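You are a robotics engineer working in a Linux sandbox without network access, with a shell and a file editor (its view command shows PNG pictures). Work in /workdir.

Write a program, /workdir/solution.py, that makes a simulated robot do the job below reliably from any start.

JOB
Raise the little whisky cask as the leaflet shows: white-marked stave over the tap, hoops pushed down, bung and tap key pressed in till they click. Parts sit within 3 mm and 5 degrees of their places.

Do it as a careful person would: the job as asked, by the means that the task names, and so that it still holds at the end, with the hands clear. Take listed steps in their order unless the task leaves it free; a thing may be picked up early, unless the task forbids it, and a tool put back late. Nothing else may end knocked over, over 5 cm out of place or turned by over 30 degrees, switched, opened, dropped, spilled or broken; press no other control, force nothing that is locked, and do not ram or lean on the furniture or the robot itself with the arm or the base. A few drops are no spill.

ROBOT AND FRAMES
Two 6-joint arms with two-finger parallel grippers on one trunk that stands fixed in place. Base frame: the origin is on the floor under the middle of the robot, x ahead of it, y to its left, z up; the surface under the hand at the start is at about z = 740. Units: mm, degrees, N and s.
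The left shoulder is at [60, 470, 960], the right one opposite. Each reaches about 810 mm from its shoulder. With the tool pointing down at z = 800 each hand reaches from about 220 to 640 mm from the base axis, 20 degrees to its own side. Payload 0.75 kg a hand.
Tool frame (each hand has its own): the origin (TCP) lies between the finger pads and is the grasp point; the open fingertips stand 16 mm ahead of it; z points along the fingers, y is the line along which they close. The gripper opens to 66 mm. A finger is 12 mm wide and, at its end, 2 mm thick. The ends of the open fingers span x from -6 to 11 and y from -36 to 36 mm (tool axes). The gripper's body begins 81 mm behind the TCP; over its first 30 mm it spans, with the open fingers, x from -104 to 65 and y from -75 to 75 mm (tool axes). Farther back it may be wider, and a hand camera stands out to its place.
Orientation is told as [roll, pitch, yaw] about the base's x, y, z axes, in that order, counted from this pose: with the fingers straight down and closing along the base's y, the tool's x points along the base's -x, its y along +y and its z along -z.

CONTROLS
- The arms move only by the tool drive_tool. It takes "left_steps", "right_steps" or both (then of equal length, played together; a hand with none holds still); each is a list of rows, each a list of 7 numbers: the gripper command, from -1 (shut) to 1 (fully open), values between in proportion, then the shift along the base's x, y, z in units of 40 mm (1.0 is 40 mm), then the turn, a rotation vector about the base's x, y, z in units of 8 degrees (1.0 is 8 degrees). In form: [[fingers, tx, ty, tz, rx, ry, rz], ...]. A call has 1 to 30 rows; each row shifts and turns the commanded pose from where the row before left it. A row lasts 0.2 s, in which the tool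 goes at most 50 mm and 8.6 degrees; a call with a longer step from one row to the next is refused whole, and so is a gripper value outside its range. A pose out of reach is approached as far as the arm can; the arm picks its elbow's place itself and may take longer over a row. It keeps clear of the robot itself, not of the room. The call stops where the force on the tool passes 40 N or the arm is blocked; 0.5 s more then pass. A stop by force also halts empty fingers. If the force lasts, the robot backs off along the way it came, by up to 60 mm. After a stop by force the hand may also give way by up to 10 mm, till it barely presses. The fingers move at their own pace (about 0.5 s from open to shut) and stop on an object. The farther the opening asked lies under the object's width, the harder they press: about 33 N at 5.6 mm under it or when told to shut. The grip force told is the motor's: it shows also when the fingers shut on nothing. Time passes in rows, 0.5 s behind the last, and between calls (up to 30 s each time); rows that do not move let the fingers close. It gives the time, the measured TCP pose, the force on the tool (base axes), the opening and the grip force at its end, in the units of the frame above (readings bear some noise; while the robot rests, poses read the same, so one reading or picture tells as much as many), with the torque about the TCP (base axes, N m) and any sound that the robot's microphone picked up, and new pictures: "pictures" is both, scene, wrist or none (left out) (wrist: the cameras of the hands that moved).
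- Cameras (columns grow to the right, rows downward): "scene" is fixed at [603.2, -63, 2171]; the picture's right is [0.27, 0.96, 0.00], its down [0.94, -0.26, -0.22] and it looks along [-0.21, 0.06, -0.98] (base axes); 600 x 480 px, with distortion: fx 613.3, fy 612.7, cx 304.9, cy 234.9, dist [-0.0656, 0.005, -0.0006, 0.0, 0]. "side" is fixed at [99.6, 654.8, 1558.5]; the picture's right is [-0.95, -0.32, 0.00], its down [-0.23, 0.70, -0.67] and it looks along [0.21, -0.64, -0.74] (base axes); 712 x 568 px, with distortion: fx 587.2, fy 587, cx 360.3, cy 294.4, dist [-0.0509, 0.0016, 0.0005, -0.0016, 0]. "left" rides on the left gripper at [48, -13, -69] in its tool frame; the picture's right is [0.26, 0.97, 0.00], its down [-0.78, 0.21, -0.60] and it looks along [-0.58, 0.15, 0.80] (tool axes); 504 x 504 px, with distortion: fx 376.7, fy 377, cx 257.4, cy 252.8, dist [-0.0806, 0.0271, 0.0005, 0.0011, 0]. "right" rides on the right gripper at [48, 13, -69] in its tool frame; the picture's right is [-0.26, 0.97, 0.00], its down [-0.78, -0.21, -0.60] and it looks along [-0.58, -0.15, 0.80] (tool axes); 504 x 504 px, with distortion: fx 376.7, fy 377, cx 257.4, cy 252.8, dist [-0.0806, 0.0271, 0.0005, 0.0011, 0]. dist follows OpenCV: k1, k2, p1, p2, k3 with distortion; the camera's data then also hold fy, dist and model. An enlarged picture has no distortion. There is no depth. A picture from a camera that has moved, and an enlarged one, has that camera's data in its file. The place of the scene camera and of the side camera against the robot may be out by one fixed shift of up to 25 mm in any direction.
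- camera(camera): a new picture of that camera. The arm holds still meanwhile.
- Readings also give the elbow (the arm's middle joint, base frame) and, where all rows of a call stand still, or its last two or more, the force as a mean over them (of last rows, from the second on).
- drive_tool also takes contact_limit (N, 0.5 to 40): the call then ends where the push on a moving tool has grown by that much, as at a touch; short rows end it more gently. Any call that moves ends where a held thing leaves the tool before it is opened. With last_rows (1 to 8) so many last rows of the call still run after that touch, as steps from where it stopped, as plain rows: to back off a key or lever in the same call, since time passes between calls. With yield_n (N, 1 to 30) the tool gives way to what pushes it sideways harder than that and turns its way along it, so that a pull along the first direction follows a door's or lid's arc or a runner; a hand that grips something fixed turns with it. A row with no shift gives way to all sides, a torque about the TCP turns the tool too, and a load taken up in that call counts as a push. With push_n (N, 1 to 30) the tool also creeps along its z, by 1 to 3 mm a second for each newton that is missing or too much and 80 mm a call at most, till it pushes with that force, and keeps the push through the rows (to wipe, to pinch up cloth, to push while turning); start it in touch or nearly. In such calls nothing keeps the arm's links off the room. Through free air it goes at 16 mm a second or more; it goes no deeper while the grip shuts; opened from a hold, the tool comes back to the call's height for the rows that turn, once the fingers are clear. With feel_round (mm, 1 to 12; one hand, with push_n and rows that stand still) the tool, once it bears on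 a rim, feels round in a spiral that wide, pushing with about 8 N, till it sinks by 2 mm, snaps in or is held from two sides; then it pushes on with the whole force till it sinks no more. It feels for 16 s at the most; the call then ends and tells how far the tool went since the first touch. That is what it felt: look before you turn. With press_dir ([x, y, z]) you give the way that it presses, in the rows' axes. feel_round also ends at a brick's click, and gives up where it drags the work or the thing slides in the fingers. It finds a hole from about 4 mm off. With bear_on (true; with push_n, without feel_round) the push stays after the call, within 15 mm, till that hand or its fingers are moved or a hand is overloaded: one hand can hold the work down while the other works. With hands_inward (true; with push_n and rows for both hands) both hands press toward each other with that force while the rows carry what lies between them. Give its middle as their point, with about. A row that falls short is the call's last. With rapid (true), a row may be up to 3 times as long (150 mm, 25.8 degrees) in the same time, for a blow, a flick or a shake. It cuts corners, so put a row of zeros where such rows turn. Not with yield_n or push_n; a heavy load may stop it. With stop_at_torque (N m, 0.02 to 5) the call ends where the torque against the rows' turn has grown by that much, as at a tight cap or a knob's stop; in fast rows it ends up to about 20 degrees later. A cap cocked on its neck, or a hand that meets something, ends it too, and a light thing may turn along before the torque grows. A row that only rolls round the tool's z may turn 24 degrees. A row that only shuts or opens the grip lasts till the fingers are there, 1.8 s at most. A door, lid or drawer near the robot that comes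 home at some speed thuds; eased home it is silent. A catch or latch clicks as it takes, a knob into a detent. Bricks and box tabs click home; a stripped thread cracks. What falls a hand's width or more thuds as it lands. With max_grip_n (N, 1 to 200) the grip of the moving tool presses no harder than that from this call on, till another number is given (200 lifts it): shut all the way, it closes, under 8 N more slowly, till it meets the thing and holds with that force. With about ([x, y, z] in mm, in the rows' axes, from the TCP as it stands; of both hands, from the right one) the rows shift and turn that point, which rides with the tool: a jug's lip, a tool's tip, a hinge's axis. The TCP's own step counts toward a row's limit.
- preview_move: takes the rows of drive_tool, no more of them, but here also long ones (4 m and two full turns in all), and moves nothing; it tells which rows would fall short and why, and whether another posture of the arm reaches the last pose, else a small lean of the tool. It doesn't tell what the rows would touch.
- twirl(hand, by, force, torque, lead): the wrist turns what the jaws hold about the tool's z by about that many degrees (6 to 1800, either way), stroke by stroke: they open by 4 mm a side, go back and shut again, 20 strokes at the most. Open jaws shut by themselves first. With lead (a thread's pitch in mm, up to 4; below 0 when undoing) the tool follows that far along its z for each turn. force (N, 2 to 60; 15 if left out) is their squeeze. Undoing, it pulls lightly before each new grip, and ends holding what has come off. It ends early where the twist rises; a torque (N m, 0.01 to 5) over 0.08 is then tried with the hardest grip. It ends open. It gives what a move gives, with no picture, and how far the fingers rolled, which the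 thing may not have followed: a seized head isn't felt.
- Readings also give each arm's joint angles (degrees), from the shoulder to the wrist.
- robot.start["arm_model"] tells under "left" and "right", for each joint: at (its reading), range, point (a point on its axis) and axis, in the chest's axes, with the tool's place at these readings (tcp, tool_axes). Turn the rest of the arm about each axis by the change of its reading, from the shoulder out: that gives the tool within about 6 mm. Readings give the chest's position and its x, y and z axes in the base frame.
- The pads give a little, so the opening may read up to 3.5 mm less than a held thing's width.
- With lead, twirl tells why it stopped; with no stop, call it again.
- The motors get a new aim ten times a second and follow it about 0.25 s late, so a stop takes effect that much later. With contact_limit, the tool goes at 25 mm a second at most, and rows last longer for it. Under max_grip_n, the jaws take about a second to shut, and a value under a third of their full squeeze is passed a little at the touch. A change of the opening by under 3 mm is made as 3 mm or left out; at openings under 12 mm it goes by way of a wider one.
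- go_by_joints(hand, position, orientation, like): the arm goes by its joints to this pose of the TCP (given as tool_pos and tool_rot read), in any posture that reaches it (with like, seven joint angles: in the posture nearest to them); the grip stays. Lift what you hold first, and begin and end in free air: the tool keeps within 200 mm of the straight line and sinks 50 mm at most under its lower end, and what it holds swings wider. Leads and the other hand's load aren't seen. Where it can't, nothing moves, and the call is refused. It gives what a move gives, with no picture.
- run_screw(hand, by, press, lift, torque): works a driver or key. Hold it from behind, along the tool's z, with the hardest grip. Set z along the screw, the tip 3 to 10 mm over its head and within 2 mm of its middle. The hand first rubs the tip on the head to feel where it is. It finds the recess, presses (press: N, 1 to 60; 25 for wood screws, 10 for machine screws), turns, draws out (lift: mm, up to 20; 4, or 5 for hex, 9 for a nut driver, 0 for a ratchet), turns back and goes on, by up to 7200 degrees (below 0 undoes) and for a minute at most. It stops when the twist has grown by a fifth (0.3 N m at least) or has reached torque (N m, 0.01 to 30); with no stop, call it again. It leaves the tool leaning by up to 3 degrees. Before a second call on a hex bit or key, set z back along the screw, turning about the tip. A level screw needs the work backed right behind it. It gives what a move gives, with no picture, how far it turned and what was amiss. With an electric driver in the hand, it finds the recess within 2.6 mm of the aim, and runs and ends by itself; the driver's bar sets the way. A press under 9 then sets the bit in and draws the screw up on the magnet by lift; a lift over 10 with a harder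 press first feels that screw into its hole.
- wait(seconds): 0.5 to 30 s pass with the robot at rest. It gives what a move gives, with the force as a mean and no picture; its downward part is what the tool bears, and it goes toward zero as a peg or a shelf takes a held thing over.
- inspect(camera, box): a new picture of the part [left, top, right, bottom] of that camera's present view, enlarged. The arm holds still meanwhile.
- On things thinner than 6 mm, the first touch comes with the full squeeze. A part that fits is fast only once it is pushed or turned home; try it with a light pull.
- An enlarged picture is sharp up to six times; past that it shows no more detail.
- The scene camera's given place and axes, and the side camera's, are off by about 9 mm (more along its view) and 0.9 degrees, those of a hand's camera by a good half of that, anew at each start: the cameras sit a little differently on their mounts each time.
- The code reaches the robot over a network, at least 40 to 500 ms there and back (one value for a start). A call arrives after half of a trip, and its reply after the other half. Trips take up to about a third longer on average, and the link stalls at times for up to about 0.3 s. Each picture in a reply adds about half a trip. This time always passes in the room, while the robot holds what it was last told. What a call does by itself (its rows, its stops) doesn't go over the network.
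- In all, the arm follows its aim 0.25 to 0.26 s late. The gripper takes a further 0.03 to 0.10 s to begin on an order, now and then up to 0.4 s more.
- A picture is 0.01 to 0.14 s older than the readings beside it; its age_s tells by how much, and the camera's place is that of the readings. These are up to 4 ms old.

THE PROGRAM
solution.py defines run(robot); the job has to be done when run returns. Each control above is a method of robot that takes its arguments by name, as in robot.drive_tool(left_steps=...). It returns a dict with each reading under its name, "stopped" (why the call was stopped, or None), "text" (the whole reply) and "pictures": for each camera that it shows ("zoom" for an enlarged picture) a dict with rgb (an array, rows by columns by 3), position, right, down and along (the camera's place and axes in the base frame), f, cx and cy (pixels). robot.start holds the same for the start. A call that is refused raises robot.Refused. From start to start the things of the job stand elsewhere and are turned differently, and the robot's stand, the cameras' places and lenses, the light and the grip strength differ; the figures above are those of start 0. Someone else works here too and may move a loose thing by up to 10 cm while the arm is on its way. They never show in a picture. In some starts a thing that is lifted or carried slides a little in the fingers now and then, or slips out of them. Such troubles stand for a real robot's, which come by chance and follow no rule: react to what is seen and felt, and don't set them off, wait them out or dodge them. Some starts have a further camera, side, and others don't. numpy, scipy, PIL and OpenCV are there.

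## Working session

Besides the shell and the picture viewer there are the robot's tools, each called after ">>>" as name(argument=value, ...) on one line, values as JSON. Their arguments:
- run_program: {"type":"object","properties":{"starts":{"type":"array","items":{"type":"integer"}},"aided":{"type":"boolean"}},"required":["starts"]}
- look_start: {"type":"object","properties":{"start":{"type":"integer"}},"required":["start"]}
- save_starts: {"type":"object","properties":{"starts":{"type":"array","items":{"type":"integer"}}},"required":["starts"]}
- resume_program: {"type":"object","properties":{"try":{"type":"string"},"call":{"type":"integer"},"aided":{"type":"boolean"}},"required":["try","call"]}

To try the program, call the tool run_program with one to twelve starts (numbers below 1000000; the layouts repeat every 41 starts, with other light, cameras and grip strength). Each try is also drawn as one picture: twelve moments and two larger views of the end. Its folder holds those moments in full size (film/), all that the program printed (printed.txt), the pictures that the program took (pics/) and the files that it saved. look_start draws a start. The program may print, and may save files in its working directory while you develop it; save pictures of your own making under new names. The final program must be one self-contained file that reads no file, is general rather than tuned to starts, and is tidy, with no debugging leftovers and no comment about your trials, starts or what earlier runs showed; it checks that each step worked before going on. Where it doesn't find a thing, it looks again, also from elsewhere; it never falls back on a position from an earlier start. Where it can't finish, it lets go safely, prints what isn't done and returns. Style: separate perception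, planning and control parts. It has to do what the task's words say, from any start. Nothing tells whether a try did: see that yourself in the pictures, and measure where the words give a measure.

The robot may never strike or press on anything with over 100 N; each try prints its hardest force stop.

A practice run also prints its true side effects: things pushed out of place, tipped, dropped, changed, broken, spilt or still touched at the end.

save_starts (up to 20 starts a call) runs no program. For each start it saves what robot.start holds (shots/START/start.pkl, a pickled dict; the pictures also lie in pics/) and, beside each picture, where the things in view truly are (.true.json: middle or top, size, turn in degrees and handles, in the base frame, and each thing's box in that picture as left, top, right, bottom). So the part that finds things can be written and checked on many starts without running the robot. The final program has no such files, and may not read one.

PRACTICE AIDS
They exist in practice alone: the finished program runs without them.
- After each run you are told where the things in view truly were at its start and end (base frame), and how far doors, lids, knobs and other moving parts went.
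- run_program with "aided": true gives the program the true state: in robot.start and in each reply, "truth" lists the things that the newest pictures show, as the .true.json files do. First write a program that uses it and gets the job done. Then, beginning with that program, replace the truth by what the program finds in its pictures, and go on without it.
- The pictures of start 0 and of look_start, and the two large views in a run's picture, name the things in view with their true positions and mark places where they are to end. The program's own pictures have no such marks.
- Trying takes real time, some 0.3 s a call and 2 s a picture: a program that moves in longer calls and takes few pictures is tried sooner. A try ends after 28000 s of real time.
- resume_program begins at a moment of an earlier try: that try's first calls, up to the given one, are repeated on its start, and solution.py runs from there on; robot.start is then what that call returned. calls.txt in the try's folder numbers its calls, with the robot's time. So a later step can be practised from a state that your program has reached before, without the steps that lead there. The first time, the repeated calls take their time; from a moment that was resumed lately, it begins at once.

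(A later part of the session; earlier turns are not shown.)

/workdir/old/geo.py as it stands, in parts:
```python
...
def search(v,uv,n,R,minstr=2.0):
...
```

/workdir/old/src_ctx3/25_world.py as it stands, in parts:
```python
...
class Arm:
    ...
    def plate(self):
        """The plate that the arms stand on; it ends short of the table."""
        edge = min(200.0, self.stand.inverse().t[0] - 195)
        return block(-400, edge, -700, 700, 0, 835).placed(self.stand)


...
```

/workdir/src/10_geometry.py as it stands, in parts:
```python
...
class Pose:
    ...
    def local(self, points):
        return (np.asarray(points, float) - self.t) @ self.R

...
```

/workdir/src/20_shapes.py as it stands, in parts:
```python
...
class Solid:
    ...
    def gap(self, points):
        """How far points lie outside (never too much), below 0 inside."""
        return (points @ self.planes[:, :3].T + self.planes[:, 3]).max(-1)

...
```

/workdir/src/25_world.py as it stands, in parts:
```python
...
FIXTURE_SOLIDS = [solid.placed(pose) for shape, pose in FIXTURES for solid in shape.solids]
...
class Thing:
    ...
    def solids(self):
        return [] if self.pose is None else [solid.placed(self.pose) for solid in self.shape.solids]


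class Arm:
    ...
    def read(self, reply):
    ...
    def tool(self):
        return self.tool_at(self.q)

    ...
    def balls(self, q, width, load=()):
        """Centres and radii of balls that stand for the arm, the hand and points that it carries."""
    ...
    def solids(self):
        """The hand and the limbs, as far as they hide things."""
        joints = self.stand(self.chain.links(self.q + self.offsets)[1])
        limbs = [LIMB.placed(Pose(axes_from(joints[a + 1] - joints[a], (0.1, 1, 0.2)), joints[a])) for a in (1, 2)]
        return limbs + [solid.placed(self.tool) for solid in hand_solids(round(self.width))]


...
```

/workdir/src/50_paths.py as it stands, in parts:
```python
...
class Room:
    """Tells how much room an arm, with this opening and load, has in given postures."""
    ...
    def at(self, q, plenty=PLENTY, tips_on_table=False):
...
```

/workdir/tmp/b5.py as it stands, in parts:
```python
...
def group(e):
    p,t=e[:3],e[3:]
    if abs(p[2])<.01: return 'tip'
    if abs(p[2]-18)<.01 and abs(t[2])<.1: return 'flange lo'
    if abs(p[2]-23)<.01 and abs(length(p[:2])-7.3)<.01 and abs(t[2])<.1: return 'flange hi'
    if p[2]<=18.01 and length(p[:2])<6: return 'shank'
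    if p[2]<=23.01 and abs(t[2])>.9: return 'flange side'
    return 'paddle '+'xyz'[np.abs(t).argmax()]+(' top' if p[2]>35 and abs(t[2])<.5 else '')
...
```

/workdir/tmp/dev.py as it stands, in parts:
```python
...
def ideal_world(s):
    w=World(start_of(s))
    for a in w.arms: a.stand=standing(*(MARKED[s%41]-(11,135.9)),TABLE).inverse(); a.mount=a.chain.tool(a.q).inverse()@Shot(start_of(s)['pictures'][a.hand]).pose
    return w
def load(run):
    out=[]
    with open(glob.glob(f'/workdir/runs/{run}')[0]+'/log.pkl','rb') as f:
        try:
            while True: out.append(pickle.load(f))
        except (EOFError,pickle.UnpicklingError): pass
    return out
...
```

View /workdir/tmp/a.png

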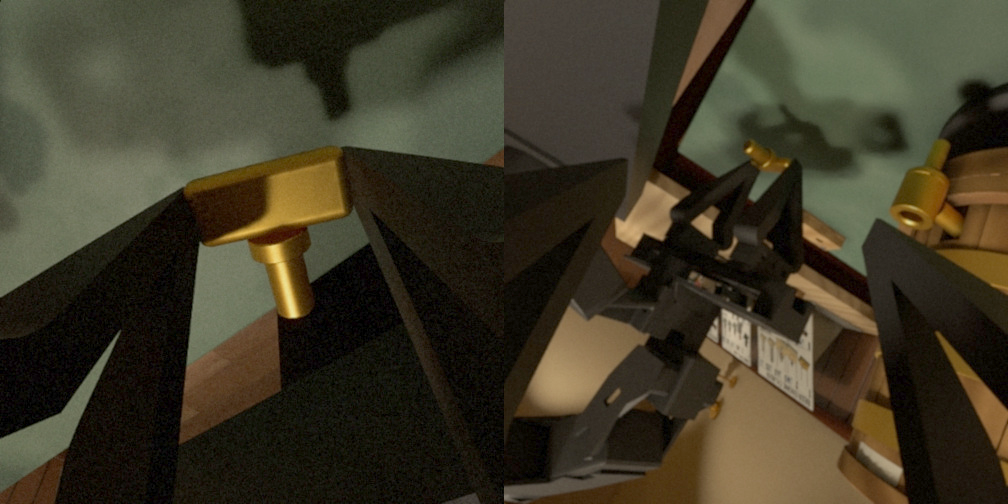

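```bash
cd /workdir && sed -n '/^def box_corners/,$p' src/20_shapes.py; cat > tmp/d3.py <<'E'
exec(open('/workdir/tmp/dev.py').read())
for run in sorted(glob.glob('/workdir/runs/02[0-3]_start*')):
    if not os.path.exists(run+'/log.txt'): continue
    ns=[int(l.split()[0]) for l in open(run+'/log.txt') if 'TEXT' in l and "robot's body" in l]
    if not ns: continue
    s=int(run.split('start')[1]); w=ideal_world(s)
    for k,n,d in load(os.path.basename(run)):
        if k=='call' and n in ns:
            arm=w.arms[0 if 'left_steps' in d['args'] else 1]; arm.read(d['reply']); c,r=arm.balls(arm.q,arm.width); plate=w.solids()[len(FIXTURE_SOLIDS)]
            g=plate.gap(c)-r; i=g.argmin(); print(run[-12:],n,arm.hand,arm.q.round(),'gap',g[i].round(1),'ball',i,len(g),r[i],arm.tool.local(c[i]).round(),arm.stand.local(c[i]).round(),'tool',arm.stand.local(arm.tool.t).round(), 'room',Room(arm,[],arm.width).at(arm.q))
E
timeout 200 python3 tmp/d3.py
```

```text
def box_corners(x0, x1, y0, y1, z):
    return np.array([[x0, y0, z], [x1, y0, z], [x1, y1, z], [x0, y1, z]], float)


class Solid:
    """A convex body, kept as its corners and its faces' planes."""

    def __init__(self, corners, planes=None):
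        self.corners = np.asarray(corners, float)
        if planes is None:
            planes = np.unique(np.round(ConvexHull(self.corners).equations, 4), axis=0)
        self.planes = planes
        self.low, self.high = self.corners.min(0), self.corners.max(0)
        self.centre = (self.low + self.high) / 2
        self.radius = np.linalg.norm(self.corners - self.centre, axis=1).max()

    def placed(self, pose):
        normals = self.planes[:, :3] @ pose.R.T
        return Solid(pose(self.corners), np.c_[normals, self.planes[:, 3] - normals @ pose.t])

    def gap(self, points):
        """How far points lie outside (never too much), below 0 inside."""
        return (points @ self.planes[:, :3].T + self.planes[:, 3]).max(-1)

    def hides(self, points, eye, grown=-0.25):
        result = np.zeros(len(points), bool)
        passing = np.linalg.norm(np.cross(unit(points - eye), self.centre - eye), axis=1) < self.radius + 3
        if passing.any():
            start = points[passing] @ self.planes[:, :3].T + self.planes[:, 3] - grown
            rate = (self.planes[:, :3] @ eye + self.planes[:, 3] - grown) - start
            with np.errstate(all="ignore"):
                cross = -start / rate
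            enter = np.where(rate < 0, cross, 0).max(1)
            leave = np.where(rate >= 0, cross, 1).min(1)
            result[passing] = np.maximum(enter, 0) < np.minimum(leave, 1)
        return result


def block(x0, x1, y0, y1, z0, z1):
    return Solid(list(itertools.product((x0, x1), (y0, y1), (z0, z1))))


def drum(radius, low, high, x=0.0, sides=20):
    return Solid(np.vstack([circle(radius, z, sides, x)[:, :3] for z in (low, high)]))


def ring_solids(section, pieces):
    piece = Solid([r * heading(a) + z * EZ for a in np.linspace(0, 360 / pieces, 3) for r, z in section])
    return [piece.placed(Pose(about_z(360 / pieces * k))) for k in range(pieces)]


class Shape:
    """Edges to look for, solids that hide edges and stand in the way, and points on the skin.

    A loose thing also has its rests: the poses in which it lies on the table, with its middle
    over the origin.  It looks the same after a turn by period.  Its marks are the points that
    have to be in the right place when it is put somewhere.
    """
    fixed_edges = np.zeros((0, 6))
    solids, rests, period, marks = (), (Pose(),), 360, np.zeros((1, 3))

    def edges(self, eye):
        return self.fixed_edges

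    def tipped(self, angle, height):
        """The rest in which it is turned about x, with its origin at this height."""
        pose = Pose(about_x(angle), height * EZ)
        return pose.shifted(-pose(self.skin).mean(0) * (1, 1, 0))

    def is_round(self, pose):
        """Whether in this pose it is the same from all sides."""
        return self.period < 180 and abs(pose.R[2, 2]) > 0.99


class BaseShape(Shape):
    """The stand with its groove, the twelve-sided liner and the tap.  The tap points along +x."""
    FLOOR, RIM, TOP, NECK = 62.2, 71.9, 168.4, 188.1
    FOOT_APOTHEM, TOP_APOTHEM = 57.0, 47.8
    TAP_X, TAP_TOP, TAP_BOTTOM, TAP_RADIUS, PIPE = 89.2, 92.1, 70.1, 10.3, 78.4

    def __init__(self):
        corners = np.array([heading(15 + 30 * k) for k in range(12)]) / np.cos(15 * RAD)
        top = corners * self.TOP_APOTHEM + self.TOP * EZ
        foot = corners * self.FOOT_APOTHEM + self.FLOOR * EZ
        self.fixed_edges = np.vstack(
            [outline(top, 4), outline(foot, 10)] + [line(a, b, 7) for a, b in zip(top, foot)]
            + [circle(11.8, self.NECK, 20), circle(9.0, self.NECK, 16), circle(11.8, self.TOP, 12),
               circle(77.1, self.RIM, 90), circle(68.7, self.RIM, 72), circle(77.1, 46.6, 40),
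               circle(self.TAP_RADIUS, self.TAP_TOP, 24, self.TAP_X), circle(6.3, self.TAP_TOP, 14, self.TAP_X)])
        self.solids = [Solid(np.vstack([top, foot])), drum(11.8, self.TOP, self.NECK), drum(77.1, 0, self.FLOOR, sides=32),
                       drum(self.TAP_RADIUS, self.TAP_BOTTOM, self.TAP_TOP, self.TAP_X), drum(5, 50, self.TAP_BOTTOM, self.TAP_X, 8)]
        self.solids += ring_solids(list(itertools.product((69.3, 77.1), (self.FLOOR, self.RIM))), 12)

    def edges(self, eye):
        across = unit(np.cross(EX, eye - self.PIPE * EZ)) * 4.5
        pipe = [line((57, 0, self.PIPE) + s * across, (77, 0, self.PIPE) + s * across, 5) for s in (-1, 1)]
        return np.vstack([self.fixed_edges, flanks(11.8, self.TOP, self.NECK, eye, 4), *pipe,
                          flanks(self.TAP_RADIUS, self.TAP_BOTTOM, self.TAP_TOP, eye, 4, self.TAP_X)])


class StaveShape(Shape):
    """The origin is in the middle of the foot; z runs to the narrow top, the rounded side faces -y."""
    LENGTH, THICKNESS, CHEST = 140.0, 9.0, (0, -4.5, 96)

    def __init__(self, paint=0.0):
        def section(outer, inner, z):
            return np.array([[-inner, 4.5, z], [inner, 4.5, z], [outer, -2.4, z], [outer / 2, -4.0, z],
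                             [0, -4.5, z], [-outer / 2, -4.0, z], [-outer, -2.4, z]])
        top, foot = section(13.75, 11.6, self.LENGTH), section(16.6, 14.9, 0.0)
        sides = [line(top[k], foot[k], 12) for k in (0, 1, 2, 6)]
        self.fixed_edges = np.vstack([outline(top + paint * np.sign(top), 3.5), outline(foot, 5), *sides])
        self.solids = [Solid(np.vstack([top, foot]))]
        self.skin = np.vstack([top, foot, *[side[:, :3] for side in sides]])
        self.marks = np.outer((0, self.LENGTH), EZ)
        self.rests = [self.tipped(angle, self.THICKNESS / 2) for angle in (-90, 90)]


class RackShape(Shape):
    """The board with two rows of six slots.  The origin is under the first slot."""
    TOP, SLOT_FLOOR = 21.7, 5.0
    SLOTS = [(64.0 * row, 37.0 * place) for place in range(6) for row in range(2)]

    def __init__(self):
        top = box_corners(-27.9, 92.0, -17.4, 202.7, self.TOP)
        foot = top * (1, 1, 0)
        slots = [outline(box_corners(x - 17.9, x + 17.9, y - 5.6, y + 5.6, self.TOP), 8) for x, y in self.SLOTS]
        self.fixed_edges = np.vstack([outline(top, 5), outline(foot, 12), *slots])
        self.solids = [Solid(np.vstack([top, foot]))]

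    def slot(self, index):
        return standing(*self.SLOTS[index], self.SLOT_FLOOR)


class HolderShape(Shape):
    """The block with a hole for the bung and one for the key."""
    TOP, BUNG_X, KEY_X = 17.2, -28.0, 28.0

    def __init__(self):
        top = box_corners(-51.8, 51.8, -20.9, 20.9, self.TOP)
        self.fixed_edges = np.vstack([outline(top, 6), circle(9.9, self.TOP, 10, self.BUNG_X), circle(5.8, self.TOP, 6, self.KEY_X)])
        self.solids = [Solid(np.vstack([top, top * (1, 1, 0)]))]


class HoopShape(Shape):
    """A slightly tapered band; the origin is in the middle of its wide, lower edge."""
    HEIGHT, WALL, period = 14.0, 1.7, 15

    def __init__(self, radius):
        self.radius, self.top_radius = radius, radius - 1.2
        section = [(r + side * self.WALL / 2, z) for r, z in ((self.top_radius, self.HEIGHT), (radius, 0)) for side in (-1, 1)]
        self.fixed_edges = np.vstack([circle(r, z, 60) for r, z in section])
        self.solids = ring_solids([(r + 0.4 * (r < radius - z / 12), z) for r, z in section], 24)
        self.skin, self.marks = self.fixed_edges[::3, :3], circle(radius, 0, 4)[:, :3]


class LidShape(Shape):
    """A disc on a spigot, with a brass collar round the bung's hole."""
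    RADIUS, UNDERSIDE, FACE, COLLAR, TOP, period = 55.8, 8.4, 18.2, 15.8, 34.0, 15

    def __init__(self):
        self.fixed_edges = np.vstack([circle(self.RADIUS, self.FACE, 60), circle(self.COLLAR, self.TOP, 24), circle(9.3, self.TOP, 16),
                                      circle(self.RADIUS, self.UNDERSIDE, 30), circle(self.COLLAR, self.FACE, 24)])
        self.solids = [drum(43, 0, self.UNDERSIDE), drum(self.RADIUS, self.UNDERSIDE, self.FACE, sides=36), drum(self.COLLAR, self.FACE, self.TOP)]
        self.skin = np.vstack([solid.corners[::2] for solid in self.solids[:2]])

    def edges(self, eye):
        return np.vstack([self.fixed_edges, flanks(self.COLLAR, self.FACE, self.TOP, eye, 4)])


class BungShape(Shape):
    """A cork shank under a dark, bevelled head; the origin is at the shank's tip."""
    SHANK, BEVEL, TOP, RADIUS, period = 15.2, 28.0, 31.0, 14.0, 15

    def __init__(self):
        head = np.vstack([circle(self.RADIUS, self.SHANK, 28), circle(self.RADIUS, self.BEVEL, 28), circle(11, self.TOP, 24)])
        self.fixed_edges = np.vstack([head, circle(9, 2.5, 14)])
        self.solids = [Solid(head[::2, :3]), drum(9, 2.5, self.SHANK)]
        self.skin = np.vstack([head[::4, :3], circle(8, 0, 8)[:, :3]])
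        self.rests = [Pose(), self.tipped(69.5, 8.0), self.tipped(90, self.RADIUS)]

    def edges(self, eye):
        return np.vstack([self.fixed_edges, flanks(self.RADIUS, self.SHANK, self.BEVEL, eye, 5), flanks(9, 2.5, self.SHANK, eye, 5)])


class KeyShape(Shape):
    """Shank, flange and paddle, along z from the shank's tip; the paddle's width lies along x."""
    SHANK, FLANGE, TOP, WIDTH, THICKNESS, ROUNDING, period = 18.0, 23.0, 39.5, 37.2, 6.6, 2.0, 180

    def __init__(self):
        self.middle = (self.FLANGE + self.TOP) / 2 * EZ
        self.half = np.array([self.WIDTH, self.THICKNESS, self.TOP - self.FLANGE]) / 2
        self.fixed_edges = np.vstack([circle(4.0, 0, 14), circle(7.3, self.SHANK, 20), circle(7.3, self.FLANGE, 14)])
        paddle = self.middle + (self.half - 0.5) * np.array(list(itertools.product((-1, 1), repeat=3)))
        self.solids = [drum(4.9, 1, self.SHANK, sides=12), drum(7.3, self.SHANK, self.FLANGE, sides=14), Solid(paddle)]
        self.skin = np.vstack([paddle, circle(5, 0, 6)[:, :3], circle(7.3, 20, 6)[:, :3]])
        self.rests = [self.tipped(103, 12.5)]

    def edges(self, eye):
        """Of the paddle's rounded edges, only those on its outline show."""
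        edges = [self.fixed_edges, flanks(4.9, 1.5, self.SHANK, eye, 7), flanks(7.3, self.SHANK, self.FLANGE, eye, 2)]
        for axis, signs in itertools.product(range(3), itertools.product((-1, 1), repeat=2)):
            along, corner = np.eye(3)[axis] * (self.half - self.ROUNDING), np.insert(signs, axis, 0)
            middle = self.middle + corner * (self.half - self.ROUNDING)
            out = unit(np.cross(along, eye - middle))
            out *= np.sign(out @ corner)
            if (out * corner >= 0).all():
                edges.append(line(middle - along, middle + along, round(length(along) / 1.3)) + np.r_[self.ROUNDING * out, 0, 0, 0])
        return np.vstack(edges)


FINGERTIP = np.array([3.2, 0.0, 16.3])
PAD = np.array([2.8, 0.0, 11.0])


def finger_point(x, outward, z, side, width):
    return np.array([x, side * (width / 2 + outward), z])


def finger_edges(width):
    """The outline of the fingers that their own camera sees, in the tool's frame."""
    edges = []
    for side in (-1, 1):
        near, far = finger_point(8.0, 0, 16.4, side, width), finger_point(-1.7, -0.1, 16.1, side, width)
        edges += [line(near, far, 10)[1:-1], line(far, finger_point(-18.9, 4.7, -31, side, width), 24)[1:],
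                  line(near + (0, side * 2, 0), finger_point(17.6, 22.3, -31, side, width), 24)[1:24 if width > 45 else 12]]
    return np.vstack(edges)


def finger_solids(width):
    """Each finger's blade and its root."""
    blade = [(8, 0, 16.4), (-1.7, 0, 16.4), (8, 2, 16.4), (-1.7, 2, 16.4),
             (17.6, 4.7, -31), (-18.9, 4.7, -31), (17.6, 22.3, -31), (-18.9, 22.3, -31)]
    root = blade[4:] + [(x, d, -81) for x in (-36, 28) for d in (6, 42)]
    return [Solid([finger_point(*p, side, width) for p in part]) for side in (-1, 1) for part in (blade, root)]


@functools.cache
def hand_solids(width):
    return finger_solids(width) + [block(-32, 32, -78, 78, -120, -78), block(-106, 0, -25, 25, -140, -88),
                                   block(30, 72, -28, 28, -95, -55), drum(38, -215, -115, sides=10)]


@functools.cache
def hand_balls(width):
    """Balls (x, y, z, radius) in the tool's frame that stand for fingers, rail, cameras and motor."""
    balls = [(x, y, -98, 22) for x in (-12, 12) for y in range(-56, 57, 28)]
    balls += [(-45, 0, -125, 24), (-80, 0, -135, 28), (0, 0, -135, 36), (0, 0, -170, 36)]
    for side in (-1, 1):
        balls += [(-90, 10 * side, -122, 22), (-68, 8 * side, -110, 21), (50, 12 * side, -82, 16.5)]
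        for back in (0, 0.07, 0.15, 0.23, 0.32, 0.42, 0.53, 0.66, 0.82, 1):
            xs, outwards = (8 + 9.6 * back, 3.2 - 3.8 * back, -1.7 - 17.2 * back), (4.7 * back, 2 + 20.3 * back)
            balls += [(*finger_point(x, d, 16.4 - 47.4 * back, side, width), 0) for x in xs for d in outwards]
        balls += [(*finger_point(x, d, z, side, width), 16) for x, d, z in ((-8, 18, -46), (10, 18, -46), (-14, 24, -68), (12, 24, -68))]
    return np.array(balls, float)


BASE, RACK, HOLDER = BaseShape(), RackShape(), HolderShape()
STAVE, PAINTED_STAVE, LID, BUNG, KEY = StaveShape(), StaveShape(0.3), LidShape(), BungShape(), KeyShape()
HOOPS = [HoopShape(radius) for radius in (64.0, 60.45, 57.05)]


/023_start17 446 left [-73.  52.  63.  16.  57.  -5.] gap 3.6 ball 5 162 22.0 [ 12. -56. -98.] [189. -63. 859.] tool [270. -69. 780.] room [21.21]
/023_start23 941 right [ 61.  32. 110.  19.  25. 131.] gap -3.7 ball 5 162 22.0 [ 12. -56. -98.] [195. -86. 851.] tool [252. -67. 754.] room [-2.05]
/023_start23 944 right [ 61.  32. 110.  19.  25. 130.] gap -4.5 ball 5 162 22.0 [ 12. -56. -98.] [195. -88. 851.] tool [251. -68. 754.] room [-2.43]
```

```bash
cd /workdir && sed -n '150,$p' src/40_things.py; cat src/67_lookout.py
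```

```text
    """A ring or a disc that has fallen onto something, about where the first shot shows the guess."""
    radius, middle = np.linalg.norm(shape.skin[:, :2], axis=1).max(), shape.skin.mean(0)
    rests = [standing(0, 0, RACK.TOP)] + [rest for tilt in (8, 15, 23) for rest in askew(radius * np.sin(tilt * RAD), tilt, 12)]
    motions, trials = np.vstack([shifts(EX, EY, EZ), swing(EX), swing(EY)]), grid(span(9, 1.5), span(9, 1.5))
    found = best_of(match(shots, shape, rest.shifted(shots[0].on_level(shots[0].project(guess([middle])), rest(middle)[2])[0] - rest(middle)),
                          others, motions, (6, 6, 3, 3, 3), trials) for rest in rests)
    return Sighting(found.pose, found.support, found.count, contrast(shots, shape, found.pose, others))


IN_GROOVE = np.vstack([shifts(EX), swing(EX), shifts(EZ, EY), swing(EZ), swing(EY)])


def stave_in_groove(shots, shape, place, others):
    """A stave at its place may lean on the liner as it should, stand upright, lean out, or sit on the rim."""
    spread, trials = (3, 0.6, 0.4, 0.6, 2, 0.15), grid(span(4, 1), span(1, 0.33))
    seated = match(shots, shape, stave_seat(place), others, IN_GROOVE, spread, grid(span(4, 1)))
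    if seated.support > 0.72 and seated.good:
        return seated
    guesses = [stave_seat(place, 0, 0.5, lean) for lean in (2.5, 0, -3.5, -7)] + [stave_seat(place, BASE.RIM - BASE.FLOOR, 5, 7.5)]
    other = best_of(match(shots, shape, guess, others, IN_GROOVE, spread, trials) for guess in guesses)
    return other if other.support > seated.support + 0.12 and other.merit > seated.merit else seated


def stave_in_slot(shots, shape, guess, others):
    return match(shots, shape, guess, others, IN_GROOVE, (0.7, 1.0, 0.3, 0.5, 1.5, 0.2), grid(span(1, 1), span(6, 0.33)))


def on_the_cask(shots, thing, others):
    """A thing at its home, or held up over it, perhaps askew."""
    shape, home = thing.shape, thing.home
    motions = np.vstack([shifts(EZ), swing(EX), swing(EY), swing(EZ), shifts(EX, EY)])
    spread = (4, 5, 5, 8 if shape is KEY else 0.01, 1.5, 1.5)

    def fit(guess, tilt):
        trials = grid(span(5, 1), span(tilt, 1.5), span(tilt, 1.5), span(15 if shape is KEY else 0, 3))
        return match(shots, shape, guess, others, motions, spread, trials)

    heights = np.arange(0, CASK_TOP + 5 - home.t[2] if shape in HOOPS else 17, 8)
    found = best_of(fit(home.shifted(height * EZ), 9 if shape in HOOPS or shape is LID else 0) for height in heights)
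    if shape in HOOPS and found.support < 0.78:
        found = best_of([found] + [fit(guess, 6) for height in (9, 19) for guess in askew(home.t[2] + height, 12, 8)])
    if shape in HOOPS and found.support < 0.68:
        caught = [askew(CASK_TOP + over - shape.radius * np.sin(tilt * RAD), tilt, 12) for tilt in (12, 22, 31) for over in (0, 9)]
        found = best_of([found] + [fit(guess, 6) for guess in sum(caught, [])])
    found = best_of([found, fit(found.pose, 1.5)])
    found.pose = max(alike(shape, found.pose), key=lambda pose: pose.R[:, 0] @ thing.pose.R[:, 0])
    return found


def at_rest(shots, thing, others):
    """A resting thing, looked for about where it is believed to be."""
    if thing.on_table:
        return on_the_table(shots, thing.shape, thing.pose, others, 6)
    if thing.shape is not STAVE:
        return on_the_cask(shots, thing, others)
    place = groove_place(thing.pose)
    if place is None:
        return stave_in_slot(shots, thing.looks, thing.pose, others)
    return stave_in_groove(shots, thing.looks, place, others)


def whiteness(shots, stave):
    """How pale a stave's top is; wood has far less blue than red."""
    top = stave.pose([(x, 0, STAVE.LENGTH) for x in (-6, 0, 6)])
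    hues = [shot.sample(shot.hue, shot.project(top)).mean(0) for shot in shots
            if shot.shows(top).all() and unhidden(top, shot.pose.t, shot.blockers).all()]
    return np.median([hue[2] / hue[0] for hue in hues] or [0])


def in_the_fingers(shots, arm, others):
    """A held thing may have slid along the pads and swung between them; a hoop also droops."""
    x, y, z = arm.grip.R.T
    pad, shape = arm.grip(PAD), arm.held.looks
    lever = np.linalg.norm(shape.skin - pad, axis=1).max()
    droops = shape in HOOPS
    motions = np.vstack([swing(y, pad), shifts(x, z), swing(x, pad), swing(z, pad), shifts(y)])
    spread = (6, 3, 3, 5 if droops else 0.7, 3 if droops else 1.5, 0.6)
    swings = span(15, min(3, 100 / lever))
    if droops:
        trials = grid(span(3, 1.5), [0], [0], span(10, 1)), grid(swings, [0], span(3, 1.5), span(10, 1), span(4, 1))
    else:
        trials = grid(swings), grid(swings, span(6, 1.2), span(6, 1.2))
    swung, slid = (match(shots, shape, arm.held.pose, others, motions, spread, some) for some in trials)
    return slid if slid.support > swung.support + 0.04 else swung
# ======================================================================================
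# Control: taking the cameras to where they see things
# ======================================================================================

class Lookout:
    def __init__(self, world, hands):
        self.world, self.hands = world, hands

    def view(self, points, distances, elevations, without=(), dislike=lambda eyes: 0):
        """A shot of these points by the empty hand that has the better view."""
        options = []
        for hand in self.hands:
            if not hand.arm.held:
                busy = hand.partner.arm.held is not None
                solids = self.world.solids(without) + (hand.partner.arm.solids() if busy else [])
                options.append((*best_view(hand.room(shy=busy), points, solids, distances, elevations, dislike), hand))
        _, q, hand = min(options, key=lambda option: option[0])
        if q is None:
            raise Mishap("no camera gets a view")
        hand.move(q)
        hand.servo.open_to(66)
        return hand.look()

    def two_views(self, points, distances, elevations, without=(), earlier=()):
        """Shots of these points from sides that lie well apart, and not from where the earlier ones were taken."""
        shots, centre = [], points.mean(0)

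        def dislike(eyes):
            return (sum(900 * unit(eyes[:, :2] - centre[:2]) @ unit(shot.pose.t[:2] - centre[:2]) for shot in shots)
                    + sameness(eyes, [*shots, *earlier]))

        for _ in range(2):
            shots.append(self.view(points, distances, elevations, without, dislike))
        return shots

    def find_marked_stave(self, shots):
        """The stave whose top is plainly the palest, in these shots or in further ones."""
        staves = self.world.staves
        for _ in range(4):
            pallor = [whiteness(shots, stave) for stave in staves]
            if max(pallor) > max(1.25 * sorted(pallor)[-2], 0.55):
                return staves[np.argmax(pallor)]
            shots = self.two_views(np.array([stave.pose(STAVE.LENGTH * EZ) for stave in staves]), (270, 340), (55, 70), staves, shots)
        raise Mishap("the white-marked stave was not found")

    def check_grip(self, hand):
        """See with both cameras how the held thing sits in the fingers; False if it does not show there."""
        arm, thing = hand.arm, hand.arm.held
        shots = [hand.look()]

        def dislike(eyes):
            return (1200 * (1 - np.abs(unit(eyes - thing.centre) @ arm.tool.R[:, 0 if thing.shape in HOOPS else 1]))
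                    + sameness(eyes, shots[-1:]))

        for _ in range(2):
            with contextlib.suppress(Mishap):
                shots.append(self.view(thing.pose(thing.shape.skin[::3]), view_distances(thing.shape), (10, 25, 40, 55), [thing], dislike))
            sighting = in_the_fingers(shots, arm, self.world.solids([thing]))
            if sighting.good:
                thing.pose, arm.grip = sighting.pose, sighting.pose.inverse() @ arm.tool
                return True
        return False

    def measure(self, thing):
        """The best sighting, from two sides and if need be from two more, where a thing is believed to rest."""
        elevations, shots, best = (55, 70, 85) if thing.on_table else (20, 30, 45), (), Sighting(None)
        for _ in range(2):
            shots = self.two_views(thing.pose(thing.shape.skin[::3]), view_distances(thing.shape), elevations, [thing], shots)
            sighting = at_rest(shots, thing, self.world.solids([thing]))
            if sighting.plain:
                return sighting
            best = best_of([best, sighting])
        return best

    def measure_ring(self, staves):
        """Look down on the staves in the groove, and more closely at those that cannot be made out."""
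        shots = self.two_views(circle(50, CASK_TOP + 1, 12)[:, :3], (210, 250, 300), (50, 62))
        for stave in [stave for stave in staves if not self.update(shots, stave)]:
            self.find(stave, stave.pose)

    def update(self, shots, thing):
        sighting = at_rest(shots, thing, self.world.solids([thing]))
        if sighting.good:
            thing.pose = sighting.pose
        return sighting.good

    def search_table(self, things, near):
        """Look over the table, always where there is most hope, till these things are found."""
        for thing in things:
            thing.pose = None
        spots = table_grid(20) + 8 * EZ
        spots = spots[np.min([solid.gap(spots) for solid in self.world.solids()], axis=0) > 10]
        hope, patches, shots = np.exp(-np.linalg.norm(spots - near, axis=1) / 400), cdist(spots, spots) < 130, []
        for _ in range(30):
            missing = [thing for thing in things if thing.pose is None]
            if not missing:
                break
            patch = patches[(patches @ hope).argmax()]
            patch = patch & (hope > 0.4 * hope[patch].max())
            hope[patch] *= 0.5
            with contextlib.suppress(Mishap):
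                shot = self.view(spots[patch][::3], (300, 350, 400, 450), (55, 70, 85), dislike=lambda eyes: sameness(eyes, shots))
                shots.append(shot)
                self.pick_out(shot, missing)
                hope[shot.shows(spots[:, None] + circle(18, 0, 4)[:, :3]).all(1) & (cdist(spots, [shot.pose.t])[:, 0] < 480)
                     & unhidden(spots, shot.pose.t, self.world.solids(self.world.loose) + shot.blockers, 6)] *= 0.1

    def pick_out(self, shot, things):
        """Whatever in this shot looks like one of the things gets a closer look."""
        for thing in things:
            others, may_lean = self.world.solids(), len(things) == 1 and thing.shape in (*HOOPS, LID)
            known = [other.pose.t for other in self.world.things if other.pose]
            guesses = scan_table(shot, thing.shape, others) if thing.pose is None else []
            likely = best_of(on_the_table([shot], thing.shape, guess, others, 3) for guess in guesses if cdist([guess.t], known).min() > 12)
            if may_lean and likely.pose and likely.quality < 0.6:
                likely = best_of([likely, propped_up([shot], thing.shape, likely.pose, others)])
            if likely.quality < 0.42 or likely.contrast < 0.3:
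                continue
            points = likely.pose(thing.shape.skin[::3])
            closer = self.view(points, view_distances(thing.shape), (55, 70, 85), dislike=lambda eyes: sameness(eyes, [shot]))
            rivals = [rival for rival in things if rival.pose is None and (rival is thing or {rival.shape, thing.shape} <= {*HOOPS})]
            found = {rival: best_of(on_the_table([closer], rival.shape, guess, others, 4)
                                    for guess in [likely.pose] + scan_table(closer, rival.shape, others)
                                    if length(guess.t - likely.pose.t) < 60) for rival in rivals}
            best = max(found, key=lambda rival: found[rival].quality)
            if may_lean and (found[best].quality < 0.6 or found[best].pose.t[2] > 2):
                found[best] = propped_up([shot, closer], best.shape, likely.pose, others)
            if found[best].quality > 0.6 and found[best].count > 45 and found[best].contrast > 0.35:
                best.pose = found[best].pose

    def find(self, thing, *poses):
        """Find a resting thing: in one of the poses in which it may be, or else somewhere on the table."""
        best = Sighting(None)
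        for pose in poses:
            thing.pose = pose
            sighting = self.measure(thing)
            if sighting.plain:
                thing.pose = sighting.pose
                return
            best = best_of([best, sighting])
        self.search_table([thing], poses[0].t)
        if thing.pose is None and not best.good:
            raise Mishap(f"the {thing.name} was not found")
        thing.pose = thing.pose or best.pose
```

```bash
cd /workdir && cat > tmp/d4.py <<'E'
import glob,re,numpy as np
E=[];H=[]
for run in sorted(glob.glob('/workdir/runs/02[0-3]_start*')):
    try: L=open(run+'/log.txt').read().split('\n')
    except: continue
    what=''
    for i,l in enumerate(L):
        if 'TAKE' in l: what=' '.join(l.split()[4:6])
        if ' shut ' in l and '   line' in L[i+1] and float(l.split()[-1])>0.2:
            e=eval(re.search(r'err (\[.*?\])',L[i+1]).group(1)); E.append((round(np.linalg.norm(e),1),run[-11:],l.split()[0],what,e))
        if 'in_fingers' in l and 'hoop' in what:
            e=eval(re.search(r'(\[.*?\])',l).group(1)); H.append((round(np.linalg.norm(e[3:5]),1),run[-11:],l.split()[0],what,l.split('tilt')[-1] if 'tilt' in l else ''))
E.sort(reverse=True); print(len(E)); [print(e) for e in E[:8]]
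H.sort(reverse=True); print(len(H)); [print(e) for e in H[:10]]
E
python3 tmp/d4.py
```

```text
944
(np.float64(11.1), '023_start17', '398', 'large hoop', [-0.6, 2.9, -10.7])
(np.float64(10.2), '/020_start7', '734', 'small hoop', [1.0, 1.9, -10.0])
(np.float64(9.7), '023_start17', '464', 'large hoop', [-2.0, 0.9, -9.4])
(np.float64(8.0), '023_start15', '810', 'small hoop', [-1.1, 1.0, -7.9])
(np.float64(6.8), '/020_start3', '589', 'small hoop', [-0.2, 0.7, -6.8])
(np.float64(6.0), '023_start34', '612', 'small hoop', [-2.9, 1.5, -5.0])
(np.float64(5.6), '023_start62', '891', 'lid grip', [-1.1, -1.4, -5.3])
(np.float64(5.6), '/021_start6', '700', 'lid grip', [-1.0, 1.0, -5.4])
157
(np.float64(16.5), '023_start17', '469', 'large hoop', ' 16')
(np.float64(8.1), '023_start15', '721', 'small hoop', ' 1')
(np.float64(7.1), '021_start17', '561', 'large hoop', ' 28')
(np.float64(6.3), '021_start17', '558', 'large hoop', ' 28')
(np.float64(5.6), '/020_start7', '739', 'small hoop', ' 5')
(np.float64(4.8), '022_start30', '490', 'medium hoop', ' 4')
(np.float64(4.5), '023_start15', '724', 'small hoop', ' 1')
(np.float64(4.2), '023_start62', '767', 'small hoop', ' 4')
(np.float64(4.0), '023_start17', '405', 'large hoop', ' 37')
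(np.float64(3.7), '023_start43', '494', 'medium hoop', ' 4')
```

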